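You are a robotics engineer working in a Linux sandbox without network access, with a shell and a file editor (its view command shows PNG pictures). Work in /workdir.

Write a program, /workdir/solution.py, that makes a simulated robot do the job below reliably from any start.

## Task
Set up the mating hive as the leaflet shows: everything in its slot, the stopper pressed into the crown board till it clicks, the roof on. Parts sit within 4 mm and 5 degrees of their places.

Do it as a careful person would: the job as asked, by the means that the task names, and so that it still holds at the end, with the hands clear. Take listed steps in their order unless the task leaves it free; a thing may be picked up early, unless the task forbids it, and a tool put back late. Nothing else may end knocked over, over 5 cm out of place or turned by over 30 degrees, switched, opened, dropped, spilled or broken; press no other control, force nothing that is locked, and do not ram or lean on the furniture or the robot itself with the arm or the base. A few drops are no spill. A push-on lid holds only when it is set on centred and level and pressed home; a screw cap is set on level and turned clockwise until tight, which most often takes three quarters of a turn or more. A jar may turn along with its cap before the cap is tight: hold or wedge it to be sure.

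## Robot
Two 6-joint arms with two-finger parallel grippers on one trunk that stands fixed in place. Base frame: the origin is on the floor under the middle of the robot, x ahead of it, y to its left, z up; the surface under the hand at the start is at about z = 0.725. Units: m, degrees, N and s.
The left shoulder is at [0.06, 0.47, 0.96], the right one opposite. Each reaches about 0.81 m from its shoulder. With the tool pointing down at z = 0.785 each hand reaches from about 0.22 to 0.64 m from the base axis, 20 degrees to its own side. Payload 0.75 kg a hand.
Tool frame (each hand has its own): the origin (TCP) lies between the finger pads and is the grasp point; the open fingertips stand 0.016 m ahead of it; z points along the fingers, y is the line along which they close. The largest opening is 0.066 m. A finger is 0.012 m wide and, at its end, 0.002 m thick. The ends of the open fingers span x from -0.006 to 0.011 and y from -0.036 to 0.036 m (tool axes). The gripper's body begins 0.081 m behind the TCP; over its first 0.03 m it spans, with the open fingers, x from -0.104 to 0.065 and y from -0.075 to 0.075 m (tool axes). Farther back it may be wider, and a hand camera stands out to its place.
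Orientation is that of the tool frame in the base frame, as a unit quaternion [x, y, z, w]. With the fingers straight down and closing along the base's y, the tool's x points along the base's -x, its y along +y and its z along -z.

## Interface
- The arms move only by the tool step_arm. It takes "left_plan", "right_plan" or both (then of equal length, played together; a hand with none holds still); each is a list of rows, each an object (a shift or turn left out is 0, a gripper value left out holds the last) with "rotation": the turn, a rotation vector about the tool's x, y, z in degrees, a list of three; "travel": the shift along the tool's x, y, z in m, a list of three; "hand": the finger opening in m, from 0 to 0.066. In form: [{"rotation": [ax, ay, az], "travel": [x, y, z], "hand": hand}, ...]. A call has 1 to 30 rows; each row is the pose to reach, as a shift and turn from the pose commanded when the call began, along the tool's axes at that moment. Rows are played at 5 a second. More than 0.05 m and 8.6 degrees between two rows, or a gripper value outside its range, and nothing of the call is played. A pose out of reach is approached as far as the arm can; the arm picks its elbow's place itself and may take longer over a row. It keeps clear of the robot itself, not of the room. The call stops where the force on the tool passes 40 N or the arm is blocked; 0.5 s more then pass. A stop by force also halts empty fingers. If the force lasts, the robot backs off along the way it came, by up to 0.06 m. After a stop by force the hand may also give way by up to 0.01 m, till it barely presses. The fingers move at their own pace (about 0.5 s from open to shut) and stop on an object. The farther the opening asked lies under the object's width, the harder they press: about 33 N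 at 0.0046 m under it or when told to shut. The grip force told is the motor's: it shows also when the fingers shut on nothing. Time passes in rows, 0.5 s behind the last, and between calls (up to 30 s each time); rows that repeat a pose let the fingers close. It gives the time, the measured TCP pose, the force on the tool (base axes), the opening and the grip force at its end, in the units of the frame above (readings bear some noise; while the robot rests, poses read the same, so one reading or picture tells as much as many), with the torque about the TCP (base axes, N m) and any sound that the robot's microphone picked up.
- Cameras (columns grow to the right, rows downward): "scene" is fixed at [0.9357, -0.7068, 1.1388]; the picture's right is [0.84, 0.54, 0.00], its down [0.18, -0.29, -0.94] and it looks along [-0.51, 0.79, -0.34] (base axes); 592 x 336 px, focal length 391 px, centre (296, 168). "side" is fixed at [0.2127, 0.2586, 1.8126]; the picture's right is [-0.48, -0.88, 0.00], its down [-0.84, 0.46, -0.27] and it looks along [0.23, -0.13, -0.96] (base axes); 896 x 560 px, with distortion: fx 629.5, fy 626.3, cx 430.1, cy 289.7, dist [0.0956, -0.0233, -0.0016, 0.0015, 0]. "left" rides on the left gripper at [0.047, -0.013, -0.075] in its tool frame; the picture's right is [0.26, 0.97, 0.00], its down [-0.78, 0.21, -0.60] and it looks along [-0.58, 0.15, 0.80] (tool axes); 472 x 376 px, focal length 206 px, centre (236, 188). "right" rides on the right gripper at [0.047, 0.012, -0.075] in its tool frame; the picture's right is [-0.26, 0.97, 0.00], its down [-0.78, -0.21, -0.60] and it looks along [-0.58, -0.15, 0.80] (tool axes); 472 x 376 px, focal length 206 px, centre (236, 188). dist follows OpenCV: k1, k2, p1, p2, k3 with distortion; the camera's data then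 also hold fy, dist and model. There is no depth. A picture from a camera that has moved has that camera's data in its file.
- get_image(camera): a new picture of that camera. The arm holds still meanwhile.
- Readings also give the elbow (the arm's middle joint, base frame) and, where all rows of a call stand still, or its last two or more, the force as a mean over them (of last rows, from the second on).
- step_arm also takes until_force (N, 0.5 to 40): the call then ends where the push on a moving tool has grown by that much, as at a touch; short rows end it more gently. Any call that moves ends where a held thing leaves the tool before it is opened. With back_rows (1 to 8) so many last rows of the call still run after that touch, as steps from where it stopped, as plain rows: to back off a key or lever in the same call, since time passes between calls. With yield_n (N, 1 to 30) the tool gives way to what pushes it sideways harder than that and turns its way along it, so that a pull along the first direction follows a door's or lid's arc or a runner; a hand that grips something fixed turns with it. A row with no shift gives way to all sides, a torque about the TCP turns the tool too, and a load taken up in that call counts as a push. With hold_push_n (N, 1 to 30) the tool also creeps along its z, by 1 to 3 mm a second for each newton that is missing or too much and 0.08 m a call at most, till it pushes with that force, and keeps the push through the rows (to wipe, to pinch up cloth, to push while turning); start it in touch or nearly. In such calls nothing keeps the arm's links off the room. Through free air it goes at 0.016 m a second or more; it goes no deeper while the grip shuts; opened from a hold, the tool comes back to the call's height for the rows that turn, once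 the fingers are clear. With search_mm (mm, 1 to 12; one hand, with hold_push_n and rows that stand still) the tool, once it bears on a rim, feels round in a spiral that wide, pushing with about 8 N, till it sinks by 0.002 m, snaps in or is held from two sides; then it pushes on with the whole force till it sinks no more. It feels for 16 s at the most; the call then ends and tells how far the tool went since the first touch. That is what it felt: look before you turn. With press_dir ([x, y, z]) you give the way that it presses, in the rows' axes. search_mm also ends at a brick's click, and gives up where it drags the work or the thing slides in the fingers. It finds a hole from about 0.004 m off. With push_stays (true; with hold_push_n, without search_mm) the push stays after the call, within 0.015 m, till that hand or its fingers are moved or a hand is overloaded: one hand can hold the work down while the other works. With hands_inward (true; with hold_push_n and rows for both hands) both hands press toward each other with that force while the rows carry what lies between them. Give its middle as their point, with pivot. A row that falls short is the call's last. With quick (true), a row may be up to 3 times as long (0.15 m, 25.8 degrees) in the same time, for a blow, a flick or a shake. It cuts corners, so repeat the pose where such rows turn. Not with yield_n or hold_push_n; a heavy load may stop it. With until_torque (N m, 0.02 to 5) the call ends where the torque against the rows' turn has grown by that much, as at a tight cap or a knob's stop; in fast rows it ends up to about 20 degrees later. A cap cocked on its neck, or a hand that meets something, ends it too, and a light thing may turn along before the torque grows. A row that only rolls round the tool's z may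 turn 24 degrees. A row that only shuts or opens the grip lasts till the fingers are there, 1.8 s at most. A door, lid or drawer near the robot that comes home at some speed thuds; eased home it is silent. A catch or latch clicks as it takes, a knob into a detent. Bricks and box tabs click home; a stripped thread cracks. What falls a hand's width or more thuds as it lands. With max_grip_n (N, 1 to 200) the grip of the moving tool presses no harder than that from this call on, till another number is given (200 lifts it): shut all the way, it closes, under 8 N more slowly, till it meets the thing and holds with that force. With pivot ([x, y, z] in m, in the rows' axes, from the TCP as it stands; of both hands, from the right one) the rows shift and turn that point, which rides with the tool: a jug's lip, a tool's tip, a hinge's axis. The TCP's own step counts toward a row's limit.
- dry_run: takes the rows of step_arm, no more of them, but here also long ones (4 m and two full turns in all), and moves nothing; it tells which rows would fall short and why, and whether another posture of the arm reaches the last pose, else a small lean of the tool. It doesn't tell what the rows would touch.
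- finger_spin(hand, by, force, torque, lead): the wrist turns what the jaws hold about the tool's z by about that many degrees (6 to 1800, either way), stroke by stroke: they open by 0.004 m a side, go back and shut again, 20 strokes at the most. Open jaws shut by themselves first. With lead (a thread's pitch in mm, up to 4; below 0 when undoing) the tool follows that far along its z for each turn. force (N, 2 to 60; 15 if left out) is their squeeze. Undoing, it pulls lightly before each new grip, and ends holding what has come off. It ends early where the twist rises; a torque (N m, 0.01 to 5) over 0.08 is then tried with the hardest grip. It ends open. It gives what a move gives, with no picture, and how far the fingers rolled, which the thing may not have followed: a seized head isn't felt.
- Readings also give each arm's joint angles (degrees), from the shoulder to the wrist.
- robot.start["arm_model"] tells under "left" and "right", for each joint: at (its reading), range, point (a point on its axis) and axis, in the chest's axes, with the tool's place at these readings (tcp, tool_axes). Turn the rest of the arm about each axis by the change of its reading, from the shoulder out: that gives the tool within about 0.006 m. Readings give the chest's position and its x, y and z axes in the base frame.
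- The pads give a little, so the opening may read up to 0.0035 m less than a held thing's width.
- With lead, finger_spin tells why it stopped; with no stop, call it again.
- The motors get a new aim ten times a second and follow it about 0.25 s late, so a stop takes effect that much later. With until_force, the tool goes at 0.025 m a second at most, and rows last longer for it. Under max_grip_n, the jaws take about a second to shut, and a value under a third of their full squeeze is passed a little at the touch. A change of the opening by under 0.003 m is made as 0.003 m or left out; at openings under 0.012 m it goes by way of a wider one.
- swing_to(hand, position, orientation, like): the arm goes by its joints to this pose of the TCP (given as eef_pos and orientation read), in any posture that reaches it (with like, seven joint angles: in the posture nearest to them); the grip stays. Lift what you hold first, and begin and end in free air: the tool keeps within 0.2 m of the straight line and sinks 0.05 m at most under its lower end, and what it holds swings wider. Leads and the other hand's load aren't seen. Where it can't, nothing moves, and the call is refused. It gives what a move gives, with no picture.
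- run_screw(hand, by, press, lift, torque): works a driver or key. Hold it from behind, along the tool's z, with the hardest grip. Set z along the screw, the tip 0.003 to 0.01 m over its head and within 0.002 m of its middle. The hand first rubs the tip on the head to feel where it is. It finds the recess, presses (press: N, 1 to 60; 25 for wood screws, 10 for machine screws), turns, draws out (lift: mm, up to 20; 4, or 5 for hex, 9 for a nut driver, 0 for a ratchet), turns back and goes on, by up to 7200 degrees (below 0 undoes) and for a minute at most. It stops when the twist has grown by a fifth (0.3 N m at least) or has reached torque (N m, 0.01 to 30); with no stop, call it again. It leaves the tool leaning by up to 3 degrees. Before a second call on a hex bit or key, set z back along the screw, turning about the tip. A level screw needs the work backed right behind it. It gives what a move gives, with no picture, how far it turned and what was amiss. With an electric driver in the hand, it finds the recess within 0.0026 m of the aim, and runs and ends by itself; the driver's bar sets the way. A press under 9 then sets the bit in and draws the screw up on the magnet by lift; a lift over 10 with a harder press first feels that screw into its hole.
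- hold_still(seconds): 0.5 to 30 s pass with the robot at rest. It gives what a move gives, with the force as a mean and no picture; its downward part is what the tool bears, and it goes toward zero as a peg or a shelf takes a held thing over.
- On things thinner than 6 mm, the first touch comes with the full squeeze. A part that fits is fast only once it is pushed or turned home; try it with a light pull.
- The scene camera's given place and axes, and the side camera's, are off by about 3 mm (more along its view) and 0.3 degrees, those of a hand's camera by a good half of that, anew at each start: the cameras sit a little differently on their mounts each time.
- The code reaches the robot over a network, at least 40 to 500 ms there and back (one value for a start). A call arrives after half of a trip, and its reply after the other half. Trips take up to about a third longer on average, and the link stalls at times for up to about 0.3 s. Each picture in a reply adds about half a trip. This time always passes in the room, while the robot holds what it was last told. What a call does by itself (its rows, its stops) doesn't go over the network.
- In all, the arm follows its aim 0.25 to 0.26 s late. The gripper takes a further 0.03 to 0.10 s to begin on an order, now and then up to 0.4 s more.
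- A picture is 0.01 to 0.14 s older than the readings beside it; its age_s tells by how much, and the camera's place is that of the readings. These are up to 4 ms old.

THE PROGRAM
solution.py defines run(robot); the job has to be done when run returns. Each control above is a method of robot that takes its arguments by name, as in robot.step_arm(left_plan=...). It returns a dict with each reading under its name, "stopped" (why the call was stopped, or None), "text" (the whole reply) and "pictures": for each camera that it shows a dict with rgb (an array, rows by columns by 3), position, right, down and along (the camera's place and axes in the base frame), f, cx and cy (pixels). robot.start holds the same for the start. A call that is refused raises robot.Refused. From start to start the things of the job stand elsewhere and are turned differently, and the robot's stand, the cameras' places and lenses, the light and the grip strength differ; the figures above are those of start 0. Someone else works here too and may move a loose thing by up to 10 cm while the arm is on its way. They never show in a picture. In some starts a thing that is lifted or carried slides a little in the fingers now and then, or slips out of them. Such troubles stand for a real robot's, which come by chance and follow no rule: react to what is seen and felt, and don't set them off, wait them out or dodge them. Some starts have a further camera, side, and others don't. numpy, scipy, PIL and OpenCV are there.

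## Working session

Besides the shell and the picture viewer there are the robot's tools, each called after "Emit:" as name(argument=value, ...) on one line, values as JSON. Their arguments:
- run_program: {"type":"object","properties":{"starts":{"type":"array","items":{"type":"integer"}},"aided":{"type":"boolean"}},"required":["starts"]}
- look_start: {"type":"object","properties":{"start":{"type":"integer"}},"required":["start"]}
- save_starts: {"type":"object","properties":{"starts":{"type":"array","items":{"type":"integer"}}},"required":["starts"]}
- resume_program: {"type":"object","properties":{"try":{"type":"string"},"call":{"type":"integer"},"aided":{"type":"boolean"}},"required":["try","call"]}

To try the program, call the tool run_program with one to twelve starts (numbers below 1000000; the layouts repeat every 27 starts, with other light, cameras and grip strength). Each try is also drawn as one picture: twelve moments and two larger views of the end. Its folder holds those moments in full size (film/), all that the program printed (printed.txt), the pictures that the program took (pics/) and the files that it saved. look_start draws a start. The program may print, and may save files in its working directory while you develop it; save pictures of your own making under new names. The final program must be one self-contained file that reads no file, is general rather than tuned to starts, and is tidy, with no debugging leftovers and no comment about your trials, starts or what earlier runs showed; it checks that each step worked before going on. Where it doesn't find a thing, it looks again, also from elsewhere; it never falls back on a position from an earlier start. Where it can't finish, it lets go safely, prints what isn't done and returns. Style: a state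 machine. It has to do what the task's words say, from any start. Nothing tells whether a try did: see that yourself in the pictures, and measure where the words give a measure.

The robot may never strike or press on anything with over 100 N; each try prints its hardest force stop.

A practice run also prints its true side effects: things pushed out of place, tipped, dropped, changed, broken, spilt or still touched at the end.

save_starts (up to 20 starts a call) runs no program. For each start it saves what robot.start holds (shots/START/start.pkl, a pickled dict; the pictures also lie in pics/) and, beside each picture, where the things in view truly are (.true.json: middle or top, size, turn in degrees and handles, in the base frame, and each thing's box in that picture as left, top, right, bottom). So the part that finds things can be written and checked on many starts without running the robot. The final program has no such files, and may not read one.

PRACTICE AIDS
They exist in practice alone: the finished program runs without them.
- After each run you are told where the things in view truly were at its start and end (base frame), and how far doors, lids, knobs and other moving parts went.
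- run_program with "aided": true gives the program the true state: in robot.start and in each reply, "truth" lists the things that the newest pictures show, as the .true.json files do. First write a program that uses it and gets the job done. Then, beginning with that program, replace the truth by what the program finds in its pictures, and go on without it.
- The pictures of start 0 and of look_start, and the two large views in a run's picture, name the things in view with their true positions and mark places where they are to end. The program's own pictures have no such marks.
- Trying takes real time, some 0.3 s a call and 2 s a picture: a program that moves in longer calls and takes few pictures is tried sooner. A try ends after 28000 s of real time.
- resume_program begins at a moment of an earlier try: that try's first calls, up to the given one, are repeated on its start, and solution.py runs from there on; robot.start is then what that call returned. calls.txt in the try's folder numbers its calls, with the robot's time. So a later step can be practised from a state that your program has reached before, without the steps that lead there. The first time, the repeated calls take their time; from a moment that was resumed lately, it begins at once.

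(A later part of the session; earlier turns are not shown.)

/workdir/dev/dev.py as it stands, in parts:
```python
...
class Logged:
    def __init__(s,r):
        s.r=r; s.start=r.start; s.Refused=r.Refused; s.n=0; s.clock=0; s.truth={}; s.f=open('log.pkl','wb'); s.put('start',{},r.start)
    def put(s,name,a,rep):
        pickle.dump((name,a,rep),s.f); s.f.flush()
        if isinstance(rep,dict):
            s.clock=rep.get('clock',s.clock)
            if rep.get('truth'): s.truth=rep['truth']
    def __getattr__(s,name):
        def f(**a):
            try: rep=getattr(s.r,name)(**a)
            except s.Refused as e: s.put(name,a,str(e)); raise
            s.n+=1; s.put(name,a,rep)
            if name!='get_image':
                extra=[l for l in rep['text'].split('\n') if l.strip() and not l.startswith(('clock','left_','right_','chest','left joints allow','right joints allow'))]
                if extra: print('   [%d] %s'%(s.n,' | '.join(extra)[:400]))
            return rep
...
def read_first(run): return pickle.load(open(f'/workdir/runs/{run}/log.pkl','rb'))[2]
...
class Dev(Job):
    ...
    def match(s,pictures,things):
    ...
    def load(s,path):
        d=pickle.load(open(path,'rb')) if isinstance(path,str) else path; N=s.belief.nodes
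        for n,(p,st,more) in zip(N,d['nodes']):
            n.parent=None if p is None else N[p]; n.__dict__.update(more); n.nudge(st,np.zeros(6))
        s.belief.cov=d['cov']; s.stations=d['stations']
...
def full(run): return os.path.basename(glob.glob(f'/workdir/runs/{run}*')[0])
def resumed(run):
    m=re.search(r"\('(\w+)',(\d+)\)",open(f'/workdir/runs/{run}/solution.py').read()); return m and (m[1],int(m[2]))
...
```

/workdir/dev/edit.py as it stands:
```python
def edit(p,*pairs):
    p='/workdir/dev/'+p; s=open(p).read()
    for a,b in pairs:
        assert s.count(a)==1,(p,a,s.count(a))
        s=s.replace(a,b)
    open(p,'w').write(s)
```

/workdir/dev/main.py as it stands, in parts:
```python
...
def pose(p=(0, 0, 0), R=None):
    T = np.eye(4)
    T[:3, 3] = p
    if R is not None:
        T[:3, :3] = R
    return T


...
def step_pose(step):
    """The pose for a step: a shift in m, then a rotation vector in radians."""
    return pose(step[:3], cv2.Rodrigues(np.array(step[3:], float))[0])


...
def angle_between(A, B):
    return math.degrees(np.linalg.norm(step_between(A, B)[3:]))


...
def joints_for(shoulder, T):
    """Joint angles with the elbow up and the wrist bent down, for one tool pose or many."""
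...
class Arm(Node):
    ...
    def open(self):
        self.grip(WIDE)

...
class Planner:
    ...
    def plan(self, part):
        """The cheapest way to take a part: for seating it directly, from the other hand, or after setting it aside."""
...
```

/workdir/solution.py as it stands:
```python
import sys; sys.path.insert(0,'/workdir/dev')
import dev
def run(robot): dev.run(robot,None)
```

```bash
cd /workdir/dev; python3 - <<'E'
from edit import edit
edit('dev.py',("'right joints allow'))]","'right joints allow','stops so far'))]"),
("""            s.n+=1; s.put(name,a,rep)
""","""            s.n+=1; s.put(name,a,rep)
            if time.time()-s.t0>1500: raise TimeoutError('dev limit')
"""),("s.r=r; s.start=r.start;","s.t0=time.time(); s.r=r; s.start=r.start;"))
E
cat > pr.sh <<'E'
#!/bin/bash
# pr.sh RUNPREFIX [from to] : the printed log, tidied
sed -E 's/stops so far: [0-9]+(, the hardest at [0-9]+ N)?( \| )?//' /workdir/runs/$1*/printed.txt | grep -v -E '^ +\[[0-9]+\] *$' | awk -v a=${2:-0} -v b=${3:-99999} '{ if (match($0,/^ *[0-9]+ +[0-9]+s/)) n=$1; if (n+0>=a && n+0<=b) print }' | cut -c1-${4:-200}
E
chmod +x pr.sh; du -sh ../runs/023*; df -h /workdir | tail -1; ./pr.sh 023_start6 0 260 170
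```

```text
134M	../runs/023_start20
641M	../runs/023_start6
174M	../runs/023_start8
/dev/vda        252G  3.4G   78G   5% /
   3     4s spot leaflet 1 True 0.62/147 [0.71 0.04 0.86] 0.2s 
   3     4s spot crown board 1 True 0.74/196 [0.54 0.32 0.74] 0.4s board[15. -0.  0.] y-3 t0/0
   5    12s match l leafle 0.58/91 board 0.75/155  0.2s board[ 6. -2.  0.] y-2 t0/0
   5    12s spot hive roof 1 True 0.53/155 [0.32 0.36 0.76] 0.2s roof[ 7.  3. -0.] y-2 t0/0
   7    17s match l roof 0.47/136 leafle 0.81/71 board 0.77/168  0.3s roof[ 8. -1. -0.] y-1 t0/0
   9    24s match l roof 0.62/167 leafle 0.61/63 board 0.71/110  0.2s roof[ 8. -2. -0.] y-1 t0/0
   9    24s spot mating hive 1 True 0.48/320 [0.44 0.09 0.78] 0.8s hive[82. 36. -0.] y+0 t0/0
  13    33s match r hive 0.36/190 leafle 0.52/173  0.4s hive[85. 37. -0.] y+0 t0/0 roof[ 9. -2. -0.] y-0 t0/0
  13    33s spot frame holder 1 True 0.48/135 [ 0.48 -0.21  0.74] 2.5s holder[ 8. -2.  0.] y+0 t0/0
  13    33s spot fondant feeder 1 True 0.36/26 [ 0.68 -0.14  0.77] 0.2s feeder[436.  19.   0.] y-7 t0/0
  15    40s match r roof 0.68/45 leafle 0.60/74 holder 0.55/90 feeder 0.26/13 exclud 0.52/24 fr1 0.72/69 fr2 0.56/71 fr3 0.43/78 fr4 0.50/80 LOST ['mating hive'] 1.9s hiv
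  17    46s match r leafle 0.89/54 holder 0.49/93 board 0.60/72 feeder 0.35/29 exclud 0.66/52 fr1 0.77/86 fr2 0.73/88 fr3 0.57/91 fr4 0.51/95 LOST ['hive roof'] 1.7s roof
  19    54s match r holder 0.54/142 exclud 0.52/37 fr1 0.57/19 fr2 0.07/2 fr3 0.58/37 fr4 0.80/47  0.5s holder[12. -2.  0.] y+0 t0/0
  20    58s spot mating hive 8 True 0.58/391 [0.36 0.06 0.78] 3.4s hive[11. -0.  0.] y+0 t0/0
  20    58s spot hive roof 8 True 0.54/456 [0.32 0.36 0.76] 1.6s roof[10.  0. -0.] y-0 t0/0
  20    58s spot slide holder 8 True 0.69/173 [ 0.32 -0.25  0.74] 2.0s holder[14.  0.  0.] y+1 t0/0
  20    58s spot entrance slide 8 True 0.65/91 [ 0.28 -0.35  0.73] 6.9s slide[15. -0.  2.] y+0 t64/64
  20    58s spot stopper 8 True 0.65/79 [ 0.54 -0.4   0.74] 1.1s stoppe[14.  1.  0.] y-63 t0/0
  20    58s ALL hive[12. -0.  0.] y+0 t0/0 roof[ 9.  0. -0.] y-0 t0/0 holder[13.  1.  0.] y+0 t0/0 board[ 8. -2.  0.] y+0 t0/0 feeder[435.  23.   0.] y-6 t0/0 holder[13. 
Standing the hive within reach
  20    58s take left mating hive tilt 0 q [-55.  53.  54.   0.  74.  97.] w 14.0
  23    91s match l hive 0.66/381 fr1 0.74/214  0.3s hive[10.  1.  0.] y+0 t0/0 fr1[11.  3.  1.] y+0 t1/0
Trouble: no free way for the left arm
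Standing the hive within reach
  24    93s take left mating hive tilt 0 q [-55.  52.  55.   0.  73.  97.] w 14.0
  27   106s match l hive 0.66/382 fr1 0.74/211  0.3s hive[10.  1.  0.] y+0 t0/0 fr1[11.  4.  1.] y+0 t1/0
  30   114s match l hive 0.49/300  0.2s hive[10.  1.  0.] y+0 t0/0
  32   118s    lower True [-0.3 -0.2 -1.4] miss 0.6 F [-1.   0.4  1.1]
  33   120s    width 13.9
   [37] stopped in row 5 (left hand): the arm was blocked; the commanded pose is now the measured one
Trouble: the left arm was stopped: stopped in row 5 (left hand): the arm was blocked; the commanded pose is now the measured one
Standing the hive within reach
  44   140s take left mating hive tilt 0 q [-55.  51.  57.   0.  72.  97.] w 14.0
  48   154s match l hive 0.65/391  0.2s hive[10.  2.  0.] y+0 t0/0
  52   165s match l hive 0.51/287  0.2s hive[9. 2. 0.] y+0 t0/0
  57   172s match l hive 0.51/284  0.2s hive[10.  2.  0.] y+0 t0/0
  59   177s    lower True [0.1 0.  0.9] miss 0.4 F [-0.8  0.5  1.7]
  60   178s    width 13.9
   [61] stopped in row 8 (left hand): the arm was blocked; the commanded pose is now the measured one
Trouble: the left arm was stopped: stopped in row 8 (left hand): the arm was blocked; the commanded pose is now the measured one
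Standing the hive within reach
  68   193s take left mating hive tilt 0 q [-55.  50.  59.   0.  71.  97.] w 14.0
  72   207s match l hive 0.66/388  0.2s hive[10.  1.  0.] y+0 t0/0
  76   218s match l hive 0.49/274  0.2s hive[10.  1.  0.] y+0 t0/0
  81   227s    lower True [ 0.1 -0.4  1.2] miss 0.6 F [ 1.  -1.1  1.5]
  82   229s    width 13.9
   [83] stopped in row 7 (left hand): the arm was blocked; the commanded pose is now the measured one
Trouble: the left arm was stopped: stopped in row 7 (left hand): the arm was blocked; the commanded pose is now the measured one
   [86] stopped in row 1 (left hand): the force on the tool passed its limit at 40 N (the readings are from after the stop); the commanded pose is now the measured one
Standing the hive within reach
  89   242s take left mating hive tilt 0 q [-55.  49.  60.   0.  71.  97.] w 14.0
  93   255s match l hive 0.64/427  0.2s hive[10.  2.  0.] y+0 t0/0
Trouble: no free way for the left arm
Taking the entrance slide
  94   257s take right entrance slide tilt 2 q [ 28.  17. 142.   1.  19. -34.] w 50.0
  96   260s match r holder 0.79/145 slide 0.50/114 exclud 0.60/32  0.3s holder[13.  1.  0.] y+0 t0/0 slide[14.  0.  2.] y+0 t64/64
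  98   264s match r slide 0.63/168  0.1s slide[14.  0.  1.] y+0 t64/64
 102   270s    lower True [-0.   0.3  0.3] miss 0.4 F [0.7 0.2 0.6]
 103   272s    width 48.8
 106   276s match r slide 0.71/146  0.1s slide[14. -0.  1.] y-0 t64/64
Laying it where it is easier to take
 116   303s match r slide 0.30/148  0.1s slide[14. -1.  1.] y-0 t64/64
Taking the entrance slide
 116   303s take right entrance slide tilt 26 q [  2.  33. 113. -32.  49. -43.] w 50.0
 118   309s match r slide 0.38/103 stoppe 0.79/48  0.2s slide[14. -1.  1.] y-0 t64/64 stoppe[14.  0.  0.] y-64 t0/0
 120   311s match r slide 0.43/167  0.1s slide[14. -1.  1.] y-0 t64/64
 122   316s    lower True [0.  0.  0.3] miss 0.2 F [0.  0.3 1.2]
 123   317s    width 48.8
 126   321s match r slide 0.64/160  0.1s slide[14. -1. -0.] y+0 t64/64
Laying it where it is easier to take
 135   344s match r slide 0.39/150  0.1s slide[14. -1.  1.] y+0 t64/64
Taking the entrance slide
 135   344s take right entrance slide tilt 26 q [ 17.  24. 136. -61.  30. 135.] w 50.0
 137   350s match r slide 0.28/184 stoppe 0.75/75  0.2s holder[13. -0.  0.] y+0 t0/0 slide[14. -1.  1.] y+1 t64/64
 139   352s match r slide 0.60/159  0.1s slide[14. -1.  1.] y+1 t64/64
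 141   356s    lower True [-0.2  0.2  0.1] miss 0.4 F [-1.4 -0.8  2.4]
 142   358s    width 48.8
 145   362s match r slide 0.68/138  0.1s slide[14. -0.  0.] y+1 t65/64
Laying it where it is easier to take
 155   394s match r slide 0.54/122  0.1s slide[13. -1.  1.] y-0 t64/64
Taking the entrance slide
 155   394s take right entrance slide tilt 38 q [ -15.   37.  111.   32.   63. -153.] w 50.0
 157   399s match r slide 0.39/152 stoppe 0.78/64 exclud 0.68/31  0.2s slide[14. -0.  1.] y-0 t63/64 stoppe[14. -0.  0.] y-63 t0/0
 159   402s match r slide 0.69/159  0.1s slide[14. -0.  1.] y-0 t64/64
 161   406s    lower True [-0.2 -0.3  0.1] miss 0.4 F [ 0.  -0.1  1.7]
 162   407s    width 48.8
 165   411s match r slide 0.76/156  0.1s slide[14. -1.  0.] y+0 t64/64
Laying it where it is easier to take
 176   442s match r slide 0.40/148  0.1s slide[14. -0.  0.] y+0 t65/64
Taking the entrance slide
 176   442s take right entrance slide tilt 13 q [ -3.  35. 103. -20.  43. 106.] w 50.0
 178   445s match r slide 0.33/119  0.1s slide[14. -0.  0.] y+0 t65/64 stoppe[14.  0.  0.] y-63 t0/0
 180   447s match r slide 0.56/168  0.1s slide[14. -0.  1.] y+0 t64/64
 182   451s    lower True [-0.1  0.5 -0.7] miss 0.7 F [-2.9 -0.2  1.8]
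 183   453s    width 48.8
 186   456s match r slide 0.64/148  0.1s slide[14. -1. -0.] y+0 t64/63
Laying it where it is easier to take
 195   475s match r slide 0.50/158  0.1s slide[14. -1.  1.] y+1 t65/64
Taking the entrance slide
 195   475s take right entrance slide tilt 13 q [  1.  29. 118. -24.  34. -77.] w 50.0
 198   484s match r slide 0.43/101  0.1s slide[14. -1.  1.] y+1 t64/64 stoppe[14.  0.  0.] y-63 t0/0
 200   487s match r slide 0.39/172  0.1s slide[14. -1.  1.] y+1 t64/64
 202   492s    lower True [0.2 0.2 0. ] miss 0.4 F [-4.1  0.1  2. ]
 203   493s    width 48.8
 206   497s match r slide 0.57/159  0.1s slide[14. -0. -0.] y-0 t64/64
Laying it where it is easier to take
 215   517s match r slide 0.34/145  0.1s slide[14. -1.  0.] y+1 t64/64
Taking the entrance slide
 215   517s take right entrance slide tilt 38 q [  8.  29. 135. -86.  36. -26.] w 50.0
 217   521s match r slide 0.34/111 stoppe 0.48/15  0.1s slide[14. -0.  1.] y+0 t64/64 stoppe[14.  0.  0.] y-63 t0/0
 219   523s match r slide 0.42/181  0.1s slide[14. -0.  1.] y+1 t64/64
 222   529s    lower True [-0.3 -0.3  0.2] miss 0.5 F [-1.6  0.   2.9]
 223   530s    width 48.8
 226   534s match r slide 0.65/144  0.1s slide[14. -0. -0.] y+0 t64/64
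Laying it where it is easier to take
 235   556s match r slide 0.39/146  0.1s slide[14.  0. -0.] y+0 t64/64
Taking the entrance slide
 235   556s take right entrance slide tilt 2 q [ -5.  27. 120.  -2.  34. -42.] w 50.0
 237   560s match r slide 0.49/98 stoppe 0.78/41  0.2s slide[14. -0.  0.] y+0 t64/64 stoppe[14.  0.  0.] y-63 t0/0
 239   563s match r slide 0.48/162  0.1s slide[14. -0.  1.] y+0 t64/64
 243   570s    lower True [ 0.  -0.3  0.4] miss 0.4 F [ 2.7 -0.5 -3. ]
 244   571s    width 48.8
 247   575s match r slide 0.62/137  0.1s slide[15. -0. -1.] y-1 t64/64
Laying it where it is easier to take
 257   598s match r slide 0.40/147  0.1s slide[15. -0.  1.] y-0 t65/64
Taking the entrance slide
 257   598s take right entrance slide tilt 49 q [  7.  42. 110. -31.  73. 161.] w 50.0
 260   607s match r slide 0.32/150  0.1s slide[14. -0.  1.] y-0 t65/64
```

```bash
cd /workdir/dev; ./pr.sh 023_start8 0 450 150 | grep -v -E "lower True|match [lr]+ " ; ./pr.sh 023_start8 395 450 200
```

```text
   3     4s spot crown board 1 True 0.76/197 [0.45 0.43 0.74] 0.4s board[-5.  2.  0.] y+2 t0/0
   7    18s spot fondant feeder 1 True 0.33/55 [0.64 0.28 0.77] 0.2s feeder[370. 326.   0.] y-2 t0/0
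   9    26s spot mating hive 1 True 0.33/350 [0.44 0.14 0.78] 0.8s hive[65. -6.  0.] y+0 t0/0
   9    26s spot hive roof 1 True 0.63/173 [0.28 0.45 0.76] 0.4s roof[ 2. -4. -0.] y-0 t0/0
  13    37s spot frame holder 1 True 0.59/132 [ 0.43 -0.13  0.74] 1.3s holder[ 1. -5.  0.] y+0 t0/0
  20    63s spot mating hive 8 True 0.62/819 [0.38 0.14 0.78] 3.3s hive[ 6.  1. -0.] y+0 t0/0
  20    63s spot leaflet 8 True 0.53/376 [0.7  0.1  0.86] 1.4s 
  20    63s spot fondant feeder 8 False  [0.64 0.28 0.77] 1.6s 
  20    63s spot slide holder 8 True 0.63/136 [ 0.31 -0.15  0.74] 1.9s holder[-1. -0.  0.] y-1 t0/0
  20    63s spot entrance slide 8 True 0.72/122 [ 0.26 -0.32  0.73] 5.4s slide[-2. -0.  1.] y-1 t64/64
  20    63s spot stopper 8 True 0.68/75 [ 0.42 -0.33  0.74] 1.3s stoppe[-2. -2.  0.] y+80 t0/0
  31   108s spot fondant feeder 1 True 0.75/123 [ 0.27 -0.04  0.77] 0.3s feeder[ 2. -0.  0.] y-0 t0/0
  38   129s ALL hive[ 2. -5. -0.] y-1 t0/0 roof[ 5. -1. -0.] y-0 t0/0 board[ 5. -1.  0.] y-0 t0/0 feeder[ 1. -0.  0.] y-1 t0/0 holder[ 1. -2.  0.] y-0
Standing the hive within reach
  38   129s take left mating hive tilt 0 q [-44.  26. 104.   0.  50. 118.] w 14.0
Trouble: no free way for the left arm
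Taking the entrance slide
  42   148s take right entrance slide tilt 26 q [  26.   26.  130.   22.   48. -158.] w 50.0
  50   167s    width 48.8
Passing it to the other hand
  54   178s take left entrance slide tilt 67 q [-41.   5. 103. -74.  52.  91.] w 16.0
  68   205s    width 14.9
Taking the queen excluder
  92   249s take right queen excluder tilt 30 q [  28.   50.   60.   13.   98. -150.] w 4.0
 102   274s    width 2.9
 115   305s    lower False [0.5 0.2 3.2] miss 1.4 F [4.6 5.9 0.1]
Taking the fondant feeder
 141   344s take left fondant feeder tilt 0 q [-69.  51.  56.   0.  73.   5.] w 8.0
 150   369s    width 7.6
Taking the comb frame 1
 190   439s take left comb frame 1 tilt 31 q [-62.  57.  47.  29.  62. -69.] w 18.0
 201   465s    width 17.3
Taking the comb frame 2
 229   515s take right comb frame 2 tilt 40 q [ 60.  35.  95. -55.  45. 104.] w 18.0
 241   539s    width 17.1
 266   591s    lower False [1.2 1.  3.5] miss 2.7 F [ 3.3  3.8 -1.9]
Standing the hive within reach
 310   663s take left mating hive tilt 0 q [-43.  26. 104.   0.  50. -62.] w 14.0
Trouble: no free way for the left arm
Standing the hive within reach
 313   671s take left mating hive tilt 0 q [-43.  26. 104.   0.  50. -62.] w 14.0
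Trouble: no free way for the left arm
Standing the hive within reach
 317   684s take left mating hive tilt 0 q [-43.  26. 104.   0.  50. -62.] w 14.0
   [325] stopped in row 6 (left hand): the force on the tool passed its limit at 47 N (the readings are from after the stop); the commanded pose is no
Trouble: the left arm was stopped: stopped in row 6 (left hand): the force on the tool passed its limit at 47 N (the readings are from after the stop)
Standing the hive within reach
 327   708s take left mating hive tilt 0 q [-43.  26. 105.   0.  50. -62.] w 14.0
Trouble: no free way for the left arm
Taking the comb frame 3
 332   721s take right comb frame 3 tilt 1 q [  43.   38.   77.   -1.   65. -132.] w 18.0
 341   741s    width 17.1
Laying it where it is easier to take
Taking the comb frame 3
 355   788s take right comb frame 3 tilt 0 q [  3.  27. 101.   0.  52. -38.] w 18.0
 365   813s    width 17.1
Laying it where it is easier to take
Taking the comb frame 3
 378   844s take right comb frame 3 tilt 10 q [ -1.  17. 119.   2.  34.  -7.] w 18.0
 389   865s    width 17.1
Laying it where it is easier to take
Taking the comb frame 3
 402   898s take right comb frame 3 tilt 10 q [ 11.  43.  73.  -5.  74. 155.] w 18.0
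 412   921s    width 17.1
Laying it where it is easier to take
Taking the comb frame 3
 425   958s take right comb frame 3 tilt 10 q [ 17.  43.  73.   7.  57. 140.] w 18.0
 434   978s    width 17.1
Laying it where it is easier to take
   [443] heard: thud | 
Trouble: not where it was: comb frame 3
 402   898s match r fr3 0.78/318  0.1s fr3[-1. -2.  0.] y-2 t0/0
Taking the comb frame 3
 402   898s take right comb frame 3 tilt 10 q [ 11.  43.  73.  -5.  74. 155.] w 18.0
 405   908s match r stoppe 0.67/40 fr3 0.49/125  0.1s stoppe[-3. -0.  0.] y+84 t0/0 fr3[-4. -2.  0.] y-1 t0/0
 408   913s match r fr3 0.59/149  0.1s fr3[-5. -2.  0.] y-1 t0/0
 411   919s    lower True [-0.5 -0.6 -0.8] miss 0.9 F [1.  0.4 1.4]
 412   921s    width 17.1
 415   925s match r fr3 0.53/136  0.1s fr3[-5. -4. -1.] y-1 t1/1
Laying it where it is easier to take
 425   958s match r fr3 0.80/350  0.1s fr3[-4. -4.  0.] y+0 t0/0
Taking the comb frame 3
 425   958s take right comb frame 3 tilt 10 q [ 17.  43.  73.   7.  57. 140.] w 18.0
 428   967s match r stoppe 0.76/34 fr3 0.62/243 fr4 0.79/157  0.2s stoppe[-3. -3.  0.] y+83 t0/0 fr3[-3. -4.  0.] y-0 t0/0
 431   972s match r fr3 0.63/149  0.1s fr3[-3. -4.  0.] y-0 t0/0
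 433   976s    lower True [-0.1 -0.3 -0.5] miss 0.4 F [-6.1 -2.3  0.2]
 434   978s    width 17.1
 437   982s match r fr3 0.65/90  0.1s fr3[-4. -5. -1.] y-0 t1/1
Laying it where it is easier to take
   [443] heard: thud | 
 448  1018s match r fr3 0.04/358 LOST ['comb frame 3'] 0.1s fr3[ -43. -341.  -12.] y+33 t0/0
Trouble: not where it was: comb frame 3
```

```bash
cd /workdir/dev; ./pr.sh 023_start20 0 420 150 | grep -v -E "lower True|match [lr]+ " | head -70
```

```text
   3     4s spot mating hive 1 True 0.61/394 [0.41 0.11 0.78] 0.6s hive[9. 1. 0.] y+4 t0/0
   3     4s spot crown board 1 True 0.71/171 [0.54 0.49 0.74] 0.3s board[-19.  10.   0.] y+5 t0/0
   7    15s spot hive roof 1 True 0.54/164 [0.32 0.41 0.76] 0.2s roof[ 2.  7. -0.] y+1 t0/0
   7    15s spot fondant feeder 1 True 0.35/50 [0.65 0.25 0.77] 0.3s feeder[365. 330.   0.] y-5 t0/0
  13    31s spot frame holder 1 True 0.52/132 [ 0.48 -0.22  0.74] 2.5s holder[2. 2. 0.] y-0 t0/0
  20    55s spot leaflet 8 True 0.63/345 [0.71 0.06 0.86] 1.3s 
  20    55s spot fondant feeder 8 True 0.58/124 [ 0.28 -0.08  0.77] 1.4s feeder[ 4. -1.  0.] y+0 t0/0
  20    55s spot slide holder 8 True 0.72/163 [ 0.31 -0.2   0.74] 1.9s holder[ 4. -1.  0.] y-0 t0/0
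  20    55s spot entrance slide 8 True 0.71/113 [ 0.27 -0.3   0.73] 5.3s slide[ 3. -1.  2.] y+0 t63/64
  20    55s spot stopper 8 True 0.71/93 [ 0.4  -0.43  0.74] 1.1s stoppe[ 3. -0.  0.] y-80 t0/0
  20    55s ALL hive[5. 1. 0.] y+0 t0/0 roof[ 5.  0. -0.] y+0 t0/0 holder[ 5. -0.  0.] y-0 t0/0 board[ 5. -1.  0.] y-0 t0/0 feeder[ 4. -0.  0.] y+0 t0
Standing the hive within reach
  20    55s take left mating hive tilt 0 q [ -50.   33.   90.    0.   56. -142.] w 14.0
Trouble: no free way for the left arm
Taking the entrance slide
  23    87s take right entrance slide tilt 3 q [ 39.  18. 139.  -7.  23.  92.] w 50.0
  31   101s    width 49.0
Passing it to the other hand
  37   119s take left entrance slide tilt 57 q [-43.   6.  95. -57.  55.  76.] w 16.0
  51   140s    width 14.9
Taking the queen excluder
  80   184s take right queen excluder tilt 40 q [ 31.  20. 123. -84.  22. 109.] w 4.0
  91   202s    width 2.9
 118   245s    lower False [-0.3  1.4  2.5] miss 2.3 F [ 0.6  1.5 -1.9]
Taking the fondant feeder
 162   298s take left fondant feeder tilt 10 q [-68.  53.  53.  -1.  64.   4.] w 8.0
 176   327s    width 7.7
Standing the hive within reach
 220   389s take left mating hive tilt 0 q [-41.  48.  62.   0.  70.  47.] w 14.0
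 229   411s    width 13.8
   [231] stopped in row 6 (left hand): the arm was blocked; the commanded pose is now the measured one
Trouble: the left arm was stopped: stopped in row 6 (left hand): the arm was blocked; the commanded pose is now the measured one
Standing the hive within reach
 240   431s take left mating hive tilt 0 q [-41.  47.  65.   0.  68.  46.] w 14.0
 254   459s    width 13.8
   [256] stopped in row 5 (left hand): the arm was blocked; the commanded pose is now the measured one
Trouble: the left arm was stopped: stopped in row 5 (left hand): the arm was blocked; the commanded pose is now the measured one
Standing the hive within reach
 263   476s take left mating hive tilt 0 q [-41.  45.  68.   0.  67.  46.] w 14.0
Trouble: no free way for the left arm
Standing the hive within reach
 268   489s take left mating hive tilt 0 q [-41.  45.  68.   0.  67.  46.] w 14.0
Trouble: no free way for the left arm
Taking the comb frame 1
 272   502s take right comb frame 1 tilt 1 q [  39.   46.   63.   -0.   72. -139.] w 18.0
 281   521s    width 17.0
Laying it where it is easier to take
Taking the comb frame 1
 294   558s take right comb frame 1 tilt 0 q [-3. 38. 80.  0. 62. 66.] w 18.0
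 302   573s    width 17.3
Laying it where it is easier to take
Taking the comb frame 1
 314   602s take right comb frame 1 tilt 10 q [ -5.  38.  82.  11.  60. -88.] w 18.0
 323   620s    width 17.3
Laying it where it is easier to take
Taking the comb frame 1
 338   661s take right comb frame 1 tilt 10 q [-9. 45. 68. 10. 71. 67.] w 18.0
 350   681s    width 17.3
Laying it where it is easier to take
Taking the comb frame 1
 363   711s take right comb frame 1 tilt 10 q [  -6.   36.   85.   10.   63. -117.] w 18.0
 373   731s    width 17.3
Laying it where it is easier to take
Taking the comb frame 1
 387   764s take left comb frame 1 tilt 10 q [-68.  53.  52.   8.  68. -49.] w 18.0
 403   792s    width 17.3
```

```bash
cd /workdir/dev; cat > calls.py <<'E'
# calls.py RUN n0 n1 [names]
from dev import *
def stream(run):
    f=open(f'/workdir/runs/{full(run)}/log.pkl','rb')
    while True:
        try: yield pickle.load(f)
        except EOFError: return
if __name__=='__main__':
    R=resumed(full(sys.argv[1])); n=(R[1] if R else 0)-1; n0,n1=map(int,sys.argv[2:4]); names=sys.argv[4:]
    for name,a,r in stream(sys.argv[1]):
        if isinstance(r,str): print('   refused',r); continue
        n+=1
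        if n>n1: break
        if n<n0: continue
        tr=[(u['name'][:8],u['centre'],u['yaw'],u['tilt']) for u in r.get('truth') or () if any(x in u['name'] for x in names)]
        if name=='get_image': print(n,'pic',a['camera'],tr); continue
        side='left' if 'left_plan' in a or a.get('hand')=='left' else 'right'; plan=a.get(side+'_plan',[{}])
        print(n,'%.1f'%r['clock'],name[:5],side[0],len(plan),(np.array(plan[-1].get('travel',[0,0,0]))*1000).round(0),np.round(plan[-1].get('rotation',[0,0,0]),0),plan[-1].get('hand',''),'->',r[side+'_eef_pos'],'F',r[side+'_ft_force'],'w',r[side+'_width'],r[side+'_grasp_force'],tr,(r['stopped'] or '')[:60])
E
python3 calls.py 023_start6 30 88 mating; python3 - <<'E'
import sys; sys.path.insert(0,'/workdir/dev')
from dev import *
for r in ('023_start6','023_start8','023_start20','013_start7'):
    s=read_first(r); print(r,s['chest position'],s['chest axes'],s['arm_model']['left']['joints'][0] if 'joints' in s['arm_model']['left'] else str(s['arm_model']['left'])[:300])
E
```

```text
30 pic left [('mating h', [0.354, 0.055, 0.784], 28.0, 0)]
31 116.4 step_ l 6 [-1.  1. 20.] [-0. -0.  0.]  -> [0.3759, 0.0175, 0.8322] F [0.2, -0.2, 1.9] w 0.0381 0.1 [('mating h', [0.354, 0.055, 0.784], 28.0, 0)] 
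32 118.5 step_ l 7 [ 2.  0. 20.] [ 0. -0. -0.]  -> [0.3756, 0.0174, 0.8099] F [-1.0, 0.4, 1.1] w 0.0381 0.0 [('mating h', [0.354, 0.055, 0.784], 28.0, 0)] 
33 119.9 step_ l 3 [0 0 0] [0 0 0] 0.0 -> [0.3758, 0.0172, 0.8097] F [-2.3, 2.5, 3.1] w 0.0139 30.5 [('mating h', [0.354, 0.055, 0.784], 28.0, 0)] 
34 122.2 step_ l 8 [  2.   9. -69.] [-5.  1.  0.]  -> [0.3746, 0.0191, 0.8186] F [7.2, -11.3, -13.9] w 0.0139 29.9 [('mating h', [0.353, 0.057, 0.793], 28.0, 0)] 
35 123.8 step_ l 5 [-2. -3. -2.] [0. 0. 0.]  -> [0.3727, 0.0217, 0.8187] F [9.9, -13.4, -15.6] w 0.0139 30.0 [('mating h', [0.351, 0.06, 0.794], 28.0, 1)] 
36 125.6 step_ l 6 [ 2.  2. -7.] [-1. -0. -1.]  -> [0.373, 0.0206, 0.8194] F [11.8, -16.9, -16.7] w 0.0139 30.3 [('mating h', [0.351, 0.059, 0.794], 28.0, 1)] 
37 127.5 step_ l 5 [ 0.  1. -7.] [-1.  0.  0.]  -> [0.3725, 0.0208, 0.8191] F [-1.2, 2.1, -5.2] w 0.0139 30.1 [('mating h', [0.351, 0.059, 0.793], 28.0, 1)] stopped in row 5 (left hand): the arm was blocked; the comma
38 129.4 step_ l 6 [-1.  2. -5.] [-3.  1.  0.]  -> [0.3724, 0.0219, 0.8098] F [5.1, -7.3, -4.2] w 0.0139 29.5 [('mating h', [0.351, 0.059, 0.784], 28.0, 0)] 
39 130.9 step_ l 4 [-1. -6. 18.] [ 2. -0. -0.]  -> [0.3725, 0.022, 0.8099] F [1.8, -1.7, 3.9] w 0.0139 30.2 [('mating h', [0.351, 0.059, 0.784], 28.0, 0)] 
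40 132.1 step_ l 3 [0 0 0] [0 0 0] 0.0289 -> [0.372, 0.0217, 0.8097] F [0.9, -0.7, 0.5] w 0.0288 0.0 [('mating h', [0.351, 0.059, 0.784], 28.0, 0)] 
41 134.6 step_ l 9 [ -0.   1. -43.] [-0.  0.  0.]  -> [0.3707, 0.0236, 0.8359] F [2.0, -3.6, -2.5] w 0.0288 0.0 [('mating h', [0.351, 0.059, 0.784], 28.0, 0)] 
42 136.6 step_ l 7 [ -0.  -2. -13.] [ 0. -0. -0.]  -> [0.3694, 0.025, 0.8471] F [1.2, -1.3, -2.3] w 0.0288 0.1 [('mating h', [0.351, 0.059, 0.784], 28.0, 0)] 
43 138.7 step_ l 7 [  2.  -1. -34.] [-0. -0. -0.]  -> [0.3705, 0.0236, 0.8825] F [0.2, -1.5, -2.8] w 0.0288 0.1 [('mating h', [0.351, 0.059, 0.784], 28.0, 0)] 
44 140.3 step_ l 5 [-0. -1. -8.] [ 0. -0.  0.]  -> [0.3703, 0.0239, 0.8905] F [0.9, 0.5, -1.9] w 0.0288 0.1 [('mating h', [0.351, 0.059, 0.784], 28.0, 0)] 
45 151.2 step_ l 3 [0 0 0] [0 0 0] 0.066 -> [0.371, 0.0233, 0.895] F [1.6, -3.8, -1.1] w 0.0658 0.0 [('mating h', [0.351, 0.059, 0.784], 28.0, 0)] 
46 152.2 swing l 1 [0 0 0] [0 0 0]  -> [0.3725, 0.0212, 0.9202] F [1.5, -2.1, -1.5] w 0.0658 0.0 [('mating h', [0.351, 0.059, 0.784], 28.0, 0)] 
47 154.2 step_ l 7 [  2.   1. -47.] [-2.  0. -0.]  -> [0.3732, 0.0218, 0.9657] F [0.4, -0.4, -1.9] w 0.0658 0.1 [('mating h', [0.351, 0.059, 0.784], 28.0, 0)] 
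48 pic left [('mating h', [0.351, 0.059, 0.784], 28.0, 0)]
49 156.1 step_ l 3 [0 0 0] [0 0 0] 0.038 -> [0.3732, 0.0219, 0.9689] F [-0.3, -0.9, -2.2] w 0.0378 0.0 [('mating h', [0.351, 0.059, 0.784], 28.0, 0)] 
50 160.9 step_ l 20 [  23.  -93. -342.] [-33.  17.   7.]  -> [0.3426, 0.1342, 1.3229] F [-0.9, 2.6, -3.9] w 0.0378 0.1 [('mating h', [0.351, 0.059, 0.784], 28.0, 0)] 
51 165.4 step_ l 19 [-166. -161.  411.] [ 37. -18.  -6.]  -> [0.3739, 0.0199, 0.8656] F [-0.5, 2.1, 1.0] w 0.0378 0.2 [('mating h', [0.351, 0.059, 0.784], 28.0, 0)] 
52 pic left [('mating h', [0.351, 0.059, 0.784], 28.0, 0)]
53 167.4 step_ l 5 [ 1. -1.  4.] [0. 0. 0.]  -> [0.3738, 0.0207, 0.8624] F [0.7, -0.8, 1.6] w 0.0378 0.0 [('mating h', [0.351, 0.059, 0.784], 28.0, 0)] 
54 169.1 step_ l 5 [-1. -1.  6.] [ 1. -0. -0.]  -> [0.3731, 0.0217, 0.8557] F [-0.1, 1.4, 2.5] w 0.0378 0.1 [('mating h', [0.351, 0.059, 0.784], 28.0, 0)] 
55 170.5 step_ l 4 [ 3.  1. -2.] [-0.  0. -0.]  -> [0.3733, 0.0217, 0.8552] F [-4.4, 6.1, -0.4] w 0.0378 0.0 [('mating h', [0.351, 0.059, 0.784], 28.0, 0)] 
56 172.0 step_ l 4 [-2. -2.  5.] [0. 0. 1.]  -> [0.3729, 0.0224, 0.8526] F [0.8, -1.6, 1.1] w 0.0378 0.1 [('mating h', [0.351, 0.059, 0.784], 28.0, 0)] 
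57 pic left [('mating h', [0.351, 0.059, 0.784], 28.0, 0)]
58 174.6 step_ l 7 [-0.  0. 20.] [ 0. -0. -0.]  -> [0.3728, 0.0226, 0.8334] F [-0.3, -0.2, 2.6] w 0.0378 0.3 [('mating h', [0.351, 0.059, 0.784], 28.0, 0)] 
59 176.7 step_ l 7 [-0.  0. 21.] [ 0. -0. -0.]  -> [0.3724, 0.0228, 0.812] F [-0.8, 0.5, 1.7] w 0.0378 0.1 [('mating h', [0.351, 0.059, 0.784], 28.0, 0)] 
60 178.3 step_ l 3 [0 0 0] [0 0 0] 0.0 -> [0.3724, 0.0228, 0.8115] F [-2.0, 2.2, 4.4] w 0.0139 30.6 [('mating h', [0.351, 0.06, 0.784], 28.0, 0)] 
61 180.4 step_ l 9 [  4.  10. -89.] [-7.  1. -1.]  -> [0.3708, 0.0236, 0.8183] F [-1.7, 1.9, -4.9] w 0.0139 30.4 [('mating h', [0.349, 0.061, 0.791], 28.0, 0)] stopped in row 8 (left hand): the arm was blocked; the comma
62 182.2 step_ l 6 [-1.  2. -5.] [-2.  1.  0.]  -> [0.371, 0.0247, 0.8115] F [3.9, -6.5, -1.0] w 0.0139 30.4 [('mating h', [0.349, 0.062, 0.784], 28.0, 0)] 
63 183.7 step_ l 4 [-0. -6. 16.] [ 2. -0.  0.]  -> [0.3711, 0.0248, 0.8115] F [3.5, -3.5, 6.8] w 0.0139 30.1 [('mating h', [0.349, 0.062, 0.784], 28.0, 0)] 
64 185.2 step_ l 3 [0 0 0] [0 0 0] 0.0289 -> [0.3708, 0.0258, 0.8099] F [1.4, -1.5, 1.1] w 0.0288 0.0 [('mating h', [0.349, 0.062, 0.784], 28.0, 0)] 
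65 187.6 step_ l 9 [  1.  -0. -42.] [-0.  0. -0.]  -> [0.368, 0.0287, 0.834] F [0.4, -0.7, -2.5] w 0.0288 0.1 [('mating h', [0.349, 0.062, 0.784], 28.0, 0)] 
66 189.7 step_ l 7 [ -1.  -3. -11.] [ 1. -0. -0.]  -> [0.3669, 0.0296, 0.846] F [2.1, -2.7, -2.9] w 0.0288 0.1 [('mating h', [0.349, 0.062, 0.784], 28.0, 0)] 
67 191.8 step_ l 7 [  2.  -2. -34.] [-0. -0. -0.]  -> [0.3681, 0.029, 0.8827] F [3.6, -5.7, -0.7] w 0.0288 0.0 [('mating h', [0.349, 0.062, 0.784], 28.0, 0)] 
68 193.4 step_ l 5 [ 0. -1. -9.] [ 0. -0.  0.]  -> [0.3677, 0.03, 0.8887] F [0.8, -1.2, -3.0] w 0.0288 0.1 [('mating h', [0.349, 0.062, 0.784], 28.0, 0)] 
69 204.2 step_ l 3 [0 0 0] [0 0 0] 0.066 -> [0.3683, 0.029, 0.8929] F [3.4, -4.5, -1.0] w 0.0658 0.1 [('mating h', [0.349, 0.062, 0.784], 28.0, 0)] 
70 205.1 swing l 1 [0 0 0] [0 0 0]  -> [0.3698, 0.0266, 0.9176] F [0.9, -2.1, -1.4] w 0.0658 0.0 [('mating h', [0.349, 0.062, 0.784], 28.0, 0)] 
71 207.2 step_ l 7 [  1.   3. -49.] [-3.  0. -0.]  -> [0.3726, 0.0238, 0.9663] F [0.8, -1.0, -1.8] w 0.0658 0.1 [('mating h', [0.349, 0.062, 0.784], 28.0, 0)] 
72 pic left [('mating h', [0.349, 0.062, 0.784], 28.0, 0)]
73 209.1 step_ l 3 [0 0 0] [0 0 0] 0.038 -> [0.3727, 0.0237, 0.967] F [1.7, -2.4, -1.1] w 0.0378 0.1 [('mating h', [0.349, 0.062, 0.784], 28.0, 0)] 
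74 213.9 step_ l 20 [ -68.  -46. -332.] [-46. -22.   9.]  -> [0.2774, 0.0558, 1.3151] F [0.8, 0.2, 1.3] w 0.0378 0.1 [('mating h', [0.349, 0.062, 0.784], 28.0, 0)] 
75 218.5 step_ l 20 [ 197. -311.  291.] [ 51.  21. -10.]  -> [0.3722, 0.0239, 0.8557] F [-0.3, 0.6, 1.4] w 0.0378 0.0 [('mating h', [0.349, 0.062, 0.784], 28.0, 0)] 
76 pic left [('mating h', [0.349, 0.062, 0.784], 28.0, 0)]
77 220.4 step_ l 4 [-0. -1.  2.] [ 0.  0. -0.]  -> [0.3702, 0.0257, 0.8502] F [-1.0, 1.3, 0.6] w 0.0378 0.0 [('mating h', [0.349, 0.062, 0.784], 28.0, 0)] 
78 222.3 step_ l 6 [-0.  1. 20.] [-0. -0.  0.]  -> [0.3704, 0.0254, 0.8342] F [-0.2, 1.1, 1.4] w 0.0378 0.1 [('mating h', [0.349, 0.062, 0.784], 28.0, 0)] 
79 223.8 step_ l 4 [ 0.  2. -2.] [-0.  0. -0.]  -> [0.3705, 0.0254, 0.8339] F [-3.2, 5.8, 0.2] w 0.0378 0.1 [('mating h', [0.349, 0.062, 0.784], 28.0, 0)] 
80 225.3 step_ l 4 [-0. -0.  2.] [ 0. -0. -0.]  -> [0.3711, 0.0244, 0.8313] F [-5.0, 4.9, -0.3] w 0.0378 0.1 [('mating h', [0.349, 0.062, 0.784], 28.0, 0)] 
81 227.3 step_ l 7 [-1. -2. 24.] [ 0. -0.  0.]  -> [0.3704, 0.0253, 0.812] F [1.0, -1.1, 1.5] w 0.0378 0.2 [('mating h', [0.349, 0.062, 0.784], 28.0, 0)] 
82 228.7 step_ l 3 [0 0 0] [0 0 0] 0.0 -> [0.3704, 0.0255, 0.8115] F [1.0, -1.1, 8.2] w 0.0139 30.2 [('mating h', [0.349, 0.062, 0.784], 28.0, 0)] 
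83 230.6 step_ l 9 [  5.  11. -94.] [-7.  1. -1.]  -> [0.3706, 0.0243, 0.8211] F [-0.7, -0.4, -5.0] w 0.0139 29.7 [('mating h', [0.349, 0.062, 0.793], 28.0, 1)] stopped in row 7 (left hand): the arm was blocked; the comma
84 232.9 step_ l 8 [ -2. -13.  59.] [ 4. -1. -0.]  -> [0.3698, 0.0267, 0.7938] F [0.3, 0.3, 24.7] w 0.0134 31.0 [('mating h', [0.348, 0.063, 0.784], 28.0, 0)] 
85 234.4 step_ l 4 [-0. -3. 18.] [ 2. -0. -0.]  -> [0.3697, 0.0271, 0.7806] F [-3.6, 5.7, 24.9] w 0.0139 29.8 [('mating h', [0.347, 0.064, 0.784], 28.0, 0)] 
86 235.2 step_ l 3 [0 0 0] [0 0 0] 0.0289 -> [0.3702, 0.0286, 0.7766] F [3.5, -4.9, -0.7] w 0.0227 0.1 [('mating h', [0.347, 0.063, 0.784], 28.0, 0)] stopped in row 1 (left hand): the force on the tool passed i
87 237.6 step_ l 9 [  3.   8. -72.] [-4.  1. -0.]  -> [0.3752, 0.0213, 0.8332] F [1.2, -1.1, -2.7] w 0.0224 0.6 [('mating h', [0.349, 0.061, 0.784], 28.0, 0)] 
88 239.7 step_ l 7 [  1.   2. -29.] [-1.  0. -0.]  -> [0.378, 0.0192, 0.8622] F [0.6, -0.4, -2.4] w 0.0224 0.0 [('mating h', [0.35, 0.058, 0.784], 28.0, 0)] 
023_start6 [0.0, -0.0002, 0.96] [[1.0, -0.0002, 0.0], [0.0002, 1.0, 0.0], [0.0, 0.0, 1.0]] {'at': [61.74, 24.63, 0.01, 55.68, -0.03, 100.65, 61.43], 'range': [[-175.0, 175.0], [-104.0, 70.0], [0.0, 0.0], [2.0, 178.0], [-175.0, 175.0], [-105.0, 126.0], [-175.0, 175.0]], 'point': [[0.06, 0.47, -0.048], [0.06, 0.47, 0.0], [0.06, 0.47, 0.0], [0.1448, 0.3122, 0.2479], [0.2382, 0.1385, 0.2815],
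023_start8 [-0.0, -0.0, 0.96] [[1.0, -0.0002, 0.0], [0.0002, 1.0, 0.0], [0.0, 0.0, 1.0]] {'at': [59.8, 9.54, 0.0, 74.69, 0.02, 96.69, 59.62], 'range': [[-175.0, 175.0], [-104.0, 70.0], [0.0, 0.0], [2.0, 178.0], [-175.0, 175.0], [-105.0, 126.0], [-175.0, 175.0]], 'point': [[0.06, 0.47, -0.048], [0.06, 0.47, 0.0], [0.06, 0.47, 0.0], [0.1146, 0.3763, 0.286], [0.2146, 0.2043, 0.3061], [0.26
023_start20 [0.0, -0.0001, 0.9599] [[1.0, -0.0002, 0.0], [0.0002, 1.0, 0.0], [0.0, 0.0, 1.0]] {'at': [52.92, 21.49, 0.0, 76.62, 0.0, 82.91, 52.63], 'range': [[-175.0, 175.0], [-104.0, 70.0], [0.0, 0.0], [2.0, 178.0], [-175.0, 175.0], [-105.0, 126.0], [-175.0, 175.0]], 'point': [[0.06, 0.47, -0.0481], [0.06, 0.47, 0.0], [0.06, 0.47, 0.0], [0.1597, 0.3381, 0.2573], [0.2791, 0.1802, 0.2291], [0
013_start7 [0.0, -0.0001, 0.9599] [[1.0, -0.0002, 0.0], [0.0002, 1.0, 0.0], [0.0, 0.0, 1.0]] {'at': [52.57, 19.96, 0.0, 78.98, -0.03, 82.09, 52.34], 'range': [[-175.0, 175.0], [-104.0, 70.0], [0.0, 0.0], [2.0, 178.0], [-175.0, 175.0], [-105.0, 126.0], [-175.0, 175.0]], 'point': [[0.06, 0.47, -0.048], [0.06, 0.47, 0.0], [0.06, 0.47, 0.0], [0.1563, 0.3442, 0.2616], [0.2764, 0.1873, 0.2306], [
```

```bash
cd /workdir/dev; cat > jc.py <<'E'
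# jc.py RUN side n0 n1: commanded minus read joints
from calls import *
run,side,n0,n1=sys.argv[1],sys.argv[2],int(sys.argv[3]),int(sys.argv[4])
m=1 if side=='left' else -1; sh=np.array([.06,.47*m,.96]); signs=np.array([-m,1,1,-m,1,-m]); aim=None; n=-1
for name,a,r in stream(run):
    if isinstance(r,str): continue
    n+=1
    if n>n1: break
    if name=='get_image' or name=='start': continue
    told=pose(r[side+'_eef_pos'],Rotation.from_quat(r[side+'_orientation']).as_matrix())
    if name=='swing_to' and a['hand']==side: aim=pose(a['position'],Rotation.from_quat(a['orientation']).as_matrix())
    elif side+'_plan' in a and aim is not None:
        p=a[side+'_plan'][-1]; aim=aim@step_pose(np.r_[p.get('travel',[0,0,0]),np.radians(p.get('rotation',[0,0,0]))])
    else: continue
    q=np.delete(r[side+'_joint angles'],2)*signs
    if n>=n0: print(n,q,'cmd-read',joints_for(sh,aim)-q,((aim-told)[:3,3]*1000).round(0),'%.1f'%angle_between(aim,told),r[side+'_ft_force'],r[side+'_moment'],(r['stopped'] or '')[:50])
    if r['stopped']: aim=told
E
python3 jc.py 023_start6 left 31 39; python3 jc.py 023_start6 left 58 63;python3 jc.py 023_start6 left 81 86; python3 jc.py 023_start20 left 228 233; grep -l "mating\|hive" ../runs/01*/printed.txt; cat ../runs/010_start19/printed.txt | head -50 | cut -c1-220
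```

```text
31 [-55.2  49.9  54.7   0.4  77.2 100.3] cmd-read [-0.12 -0.37 -0.09 -0.19 -0.15 -0.14] [-0. -3.  4.] 0.6 [0.2, -0.2, 1.9] [0.17, 0.04, -0.04] 
32 [-55.2  51.7  55.6   0.4  74.7 100.1] cmd-read [ 0.14 -0.52 -0.18 -0.24  0.03  0.03] [ 2. -1.  6.] 0.8 [-1.0, 0.4, 1.1] [0.1, 0.08, -0.01] 
33 [-55.2  51.8  55.6   0.4  74.6 100.1] cmd-read [ 0.14 -0.62 -0.18 -0.24  0.13  0.03] [ 2. -1.  6.] 0.7 [-2.3, 2.5, 3.1] [0.08, -0.06, 0.03] 
34 [-55.2  51.8  53.8   0.2  77.8 100.2] cmd-read [ 0.13 -6.18 -1.11  0.01  0.6   0.26] [  9. -12.  66.] 6.7 [7.2, -11.3, -13.9] [-0.48, -0.25, -0.03] 
35 [-55.2  51.7  54.    0.4  78.5 100.4] cmd-read [-0.13 -6.83 -0.3   0.08  0.    0.08] [  8. -12.  67.] 7.1 [9.9, -13.4, -15.6] [-0.49, -0.24, 0.0] 
36 [-55.2  51.6  54.    0.3  78.2 100.2] cmd-read [ 0.12 -7.48 -0.27 -0.07 -0.12 -0.04] [ 10. -12.  74.] 7.9 [11.8, -16.9, -16.7] [-0.42, -0.23, -0.01] 
37 [-55.2  51.5  54.2   0.2  78.1 100.2] cmd-read [ 0.14 -8.13 -0.45  0.03 -0.06  0.25] [ 11. -13.  82.] 8.7 [-1.2, 2.1, -5.2] [-0.33, -0.16, 0.0] stopped in row 5 (left hand): the arm was blocked;
38 [-55.3  50.2  58.5   0.5  73.1 100. ] cmd-read [-0.16 -1.62  0.29 -0.06 -0.07 -0.14] [ 0. -4. 14.] 1.5 [5.1, -7.3, -4.2] [0.18, 0.3, -0.01] 
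39 [-55.3  50.2  58.6   0.6  73.1 100. ] cmd-read [-0.15  0.12  0.58 -0.06 -0.27 -0.23] [-3.  1. -4.] 0.4 [1.8, -1.7, 3.9] [0.11, 0.24, 0.01] 
58 [-55.2  48.3  57.6   0.3  76.  100.6] cmd-read [-0.07 -0.39 -0.22  0.06 -0.11 -0.27] [ 0. -2.  4.] 0.6 [-0.3, -0.2, 2.6] [0.08, 0.04, 0.02] 
59 [-55.2  50.2  58.2   0.5  73.7 100.4] cmd-read [-0.09 -0.59  0.19 -0.12 -0.33 -0.25] [ 1. -3.  4.] 0.8 [-0.8, 0.5, 1.7] [0.07, 0.12, -0.01] 
60 [-55.2  50.3  58.2   0.5  73.7 100.4] cmd-read [-0.09 -0.69  0.19 -0.12 -0.33 -0.25] [ 1. -3.  5.] 0.8 [-2.0, 2.2, 4.4] [-0.11, -0.16, 0.01] 
61 [-55.2  50.1  57.2   0.2  75.9 100.2] cmd-read [ 0.16 -8.29 -1.38  0.01  1.1  -0.22] [ 11. -13.  87.] 8.6 [-1.7, 1.9, -4.9] [-0.23, -0.15, 0.04] stopped in row 8 (left hand): the arm was blocked;
62 [-55.2  49.4  59.9   0.4  72.6 100.2] cmd-read [-0.23 -1.31 -0.05  0.    0.16 -0.3 ] [ 0. -4. 12.] 1.2 [3.9, -6.5, -1.0] [0.27, 0.23, -0.03] 
63 [-55.2  49.3  60.    0.4  72.5 100.1] cmd-read [-0.16  0.2   0.47 -0.01 -0.   -0.09] [-3.  1. -4.] 0.7 [3.5, -3.5, 6.8] [0.22, 0.25, 0.0] 
81 [-55.2  49.2  60.2   0.3  72.5 100.3] cmd-read [-0.06 -0.35 -0.2   0.    0.03  0.12] [ 1. -2.  4.] 0.5 [1.0, -1.1, 1.5] [0.09, 0.08, 0.04] 
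82 [-55.2  49.2  60.3   0.3  72.4 100.3] cmd-read [-0.06 -0.35 -0.3   0.    0.13  0.12] [ 1. -2.  4.] 0.5 [1.0, -1.1, 8.2] [0.24, 0.09, -0.01] 
83 [-55.2  49.2  58.4   0.3  75.  100.2] cmd-read [ 0.17 -8.49 -1.47  0.07  1.48 -0.2 ] [ 11. -12.  89.] 8.5 [-0.7, -0.4, -5.0] [-0.24, -0.11, -0.04] stopped in row 7 (left hand): the arm was blocked;
84 [-55.2  51.5  59.3   0.4  72.4 100.2] cmd-read [ 0.02  2.8   1.01 -0.11 -0.03 -0.11] [ -8.  11. -31.] 3.8 [0.3, 0.3, 24.7] [-0.14, -0.14, -0.02] 
85 [-55.2  53.1  58.9   0.5  71.7 100.1] cmd-read [ 0.07  3.21  1.14 -0.18  0.51 -0.  ] [-10.  15. -35.] 4.8 [-3.6, 5.7, 24.9] [-0.41, -0.3, 0.02] 
86 [-55.1  53.6  58.9   0.5  71.7 100.1] cmd-read [-0.03  2.71  1.14 -0.18  0.51 -0.  ] [-11.  14. -31.] 4.4 [3.5, -4.9, -0.7] [0.08, 0.05, 0.03] stopped in row 1 (left hand): the force on the too
228 [-39.7  48.6  60.9  -3.5  71.4  42.8] cmd-read [-0.13 -0.94  0.62 -0.04 -0.75  0.22] [ 1. -2.  5.] 1.1 [-0.7, 0.4, 1.5] [0.02, 0.12, 0.01] 
229 [-39.8  48.6  60.9  -3.4  71.4  43.1] cmd-read [-0.03 -0.94  0.62 -0.14 -0.75 -0.08] [ 1. -2.  6.] 1.1 [2.0, -1.0, 4.6] [0.07, 0.23, -0.02] 
230 [-39.7  48.5  60.7  -4.   74.   42.9] cmd-read [ 0.09 -6.99 -0.87 -0.34  0.    0.34] [ 13. -12.  70.] 7.8 [10.9, -10.3, -18.0] [-0.08, -0.52, 0.04] 
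231 [-39.7  48.4  61.3  -3.7  73.3  42.8] cmd-read [-0.15 -7.64 -0.43 -0.3   0.09  0.54] [ 11. -13.  75.] 8.0 [-0.1, -0.5, 0.3] [-0.11, -0.08, 0.02] stopped in row 6 (left hand): the arm was blocked;
232 [-39.7  46.4  64.9  -3.6  70.   42.2] cmd-read [-0.12 -2.58  0.3  -0.05 -0.1   0.48] [ 3. -4. 22.] 2.5 [8.8, -7.3, -8.4] [0.21, -0.03, 0.16] 
233 [-39.7  46.3  64.8  -3.7  70.3  42.5] cmd-read [ 0.1  -2.78 -0.57 -0.15  0.16  0.45] [ 7. -6. 29.] 3.3 [3.8, -4.7, -11.8] [0.03, -0.42, 0.06] 
../runs/013_start7/printed.txt
../runs/014_start7/printed.txt
../runs/017_start7/printed.txt
../runs/018_start7/printed.txt
../runs/019_start7/printed.txt
```

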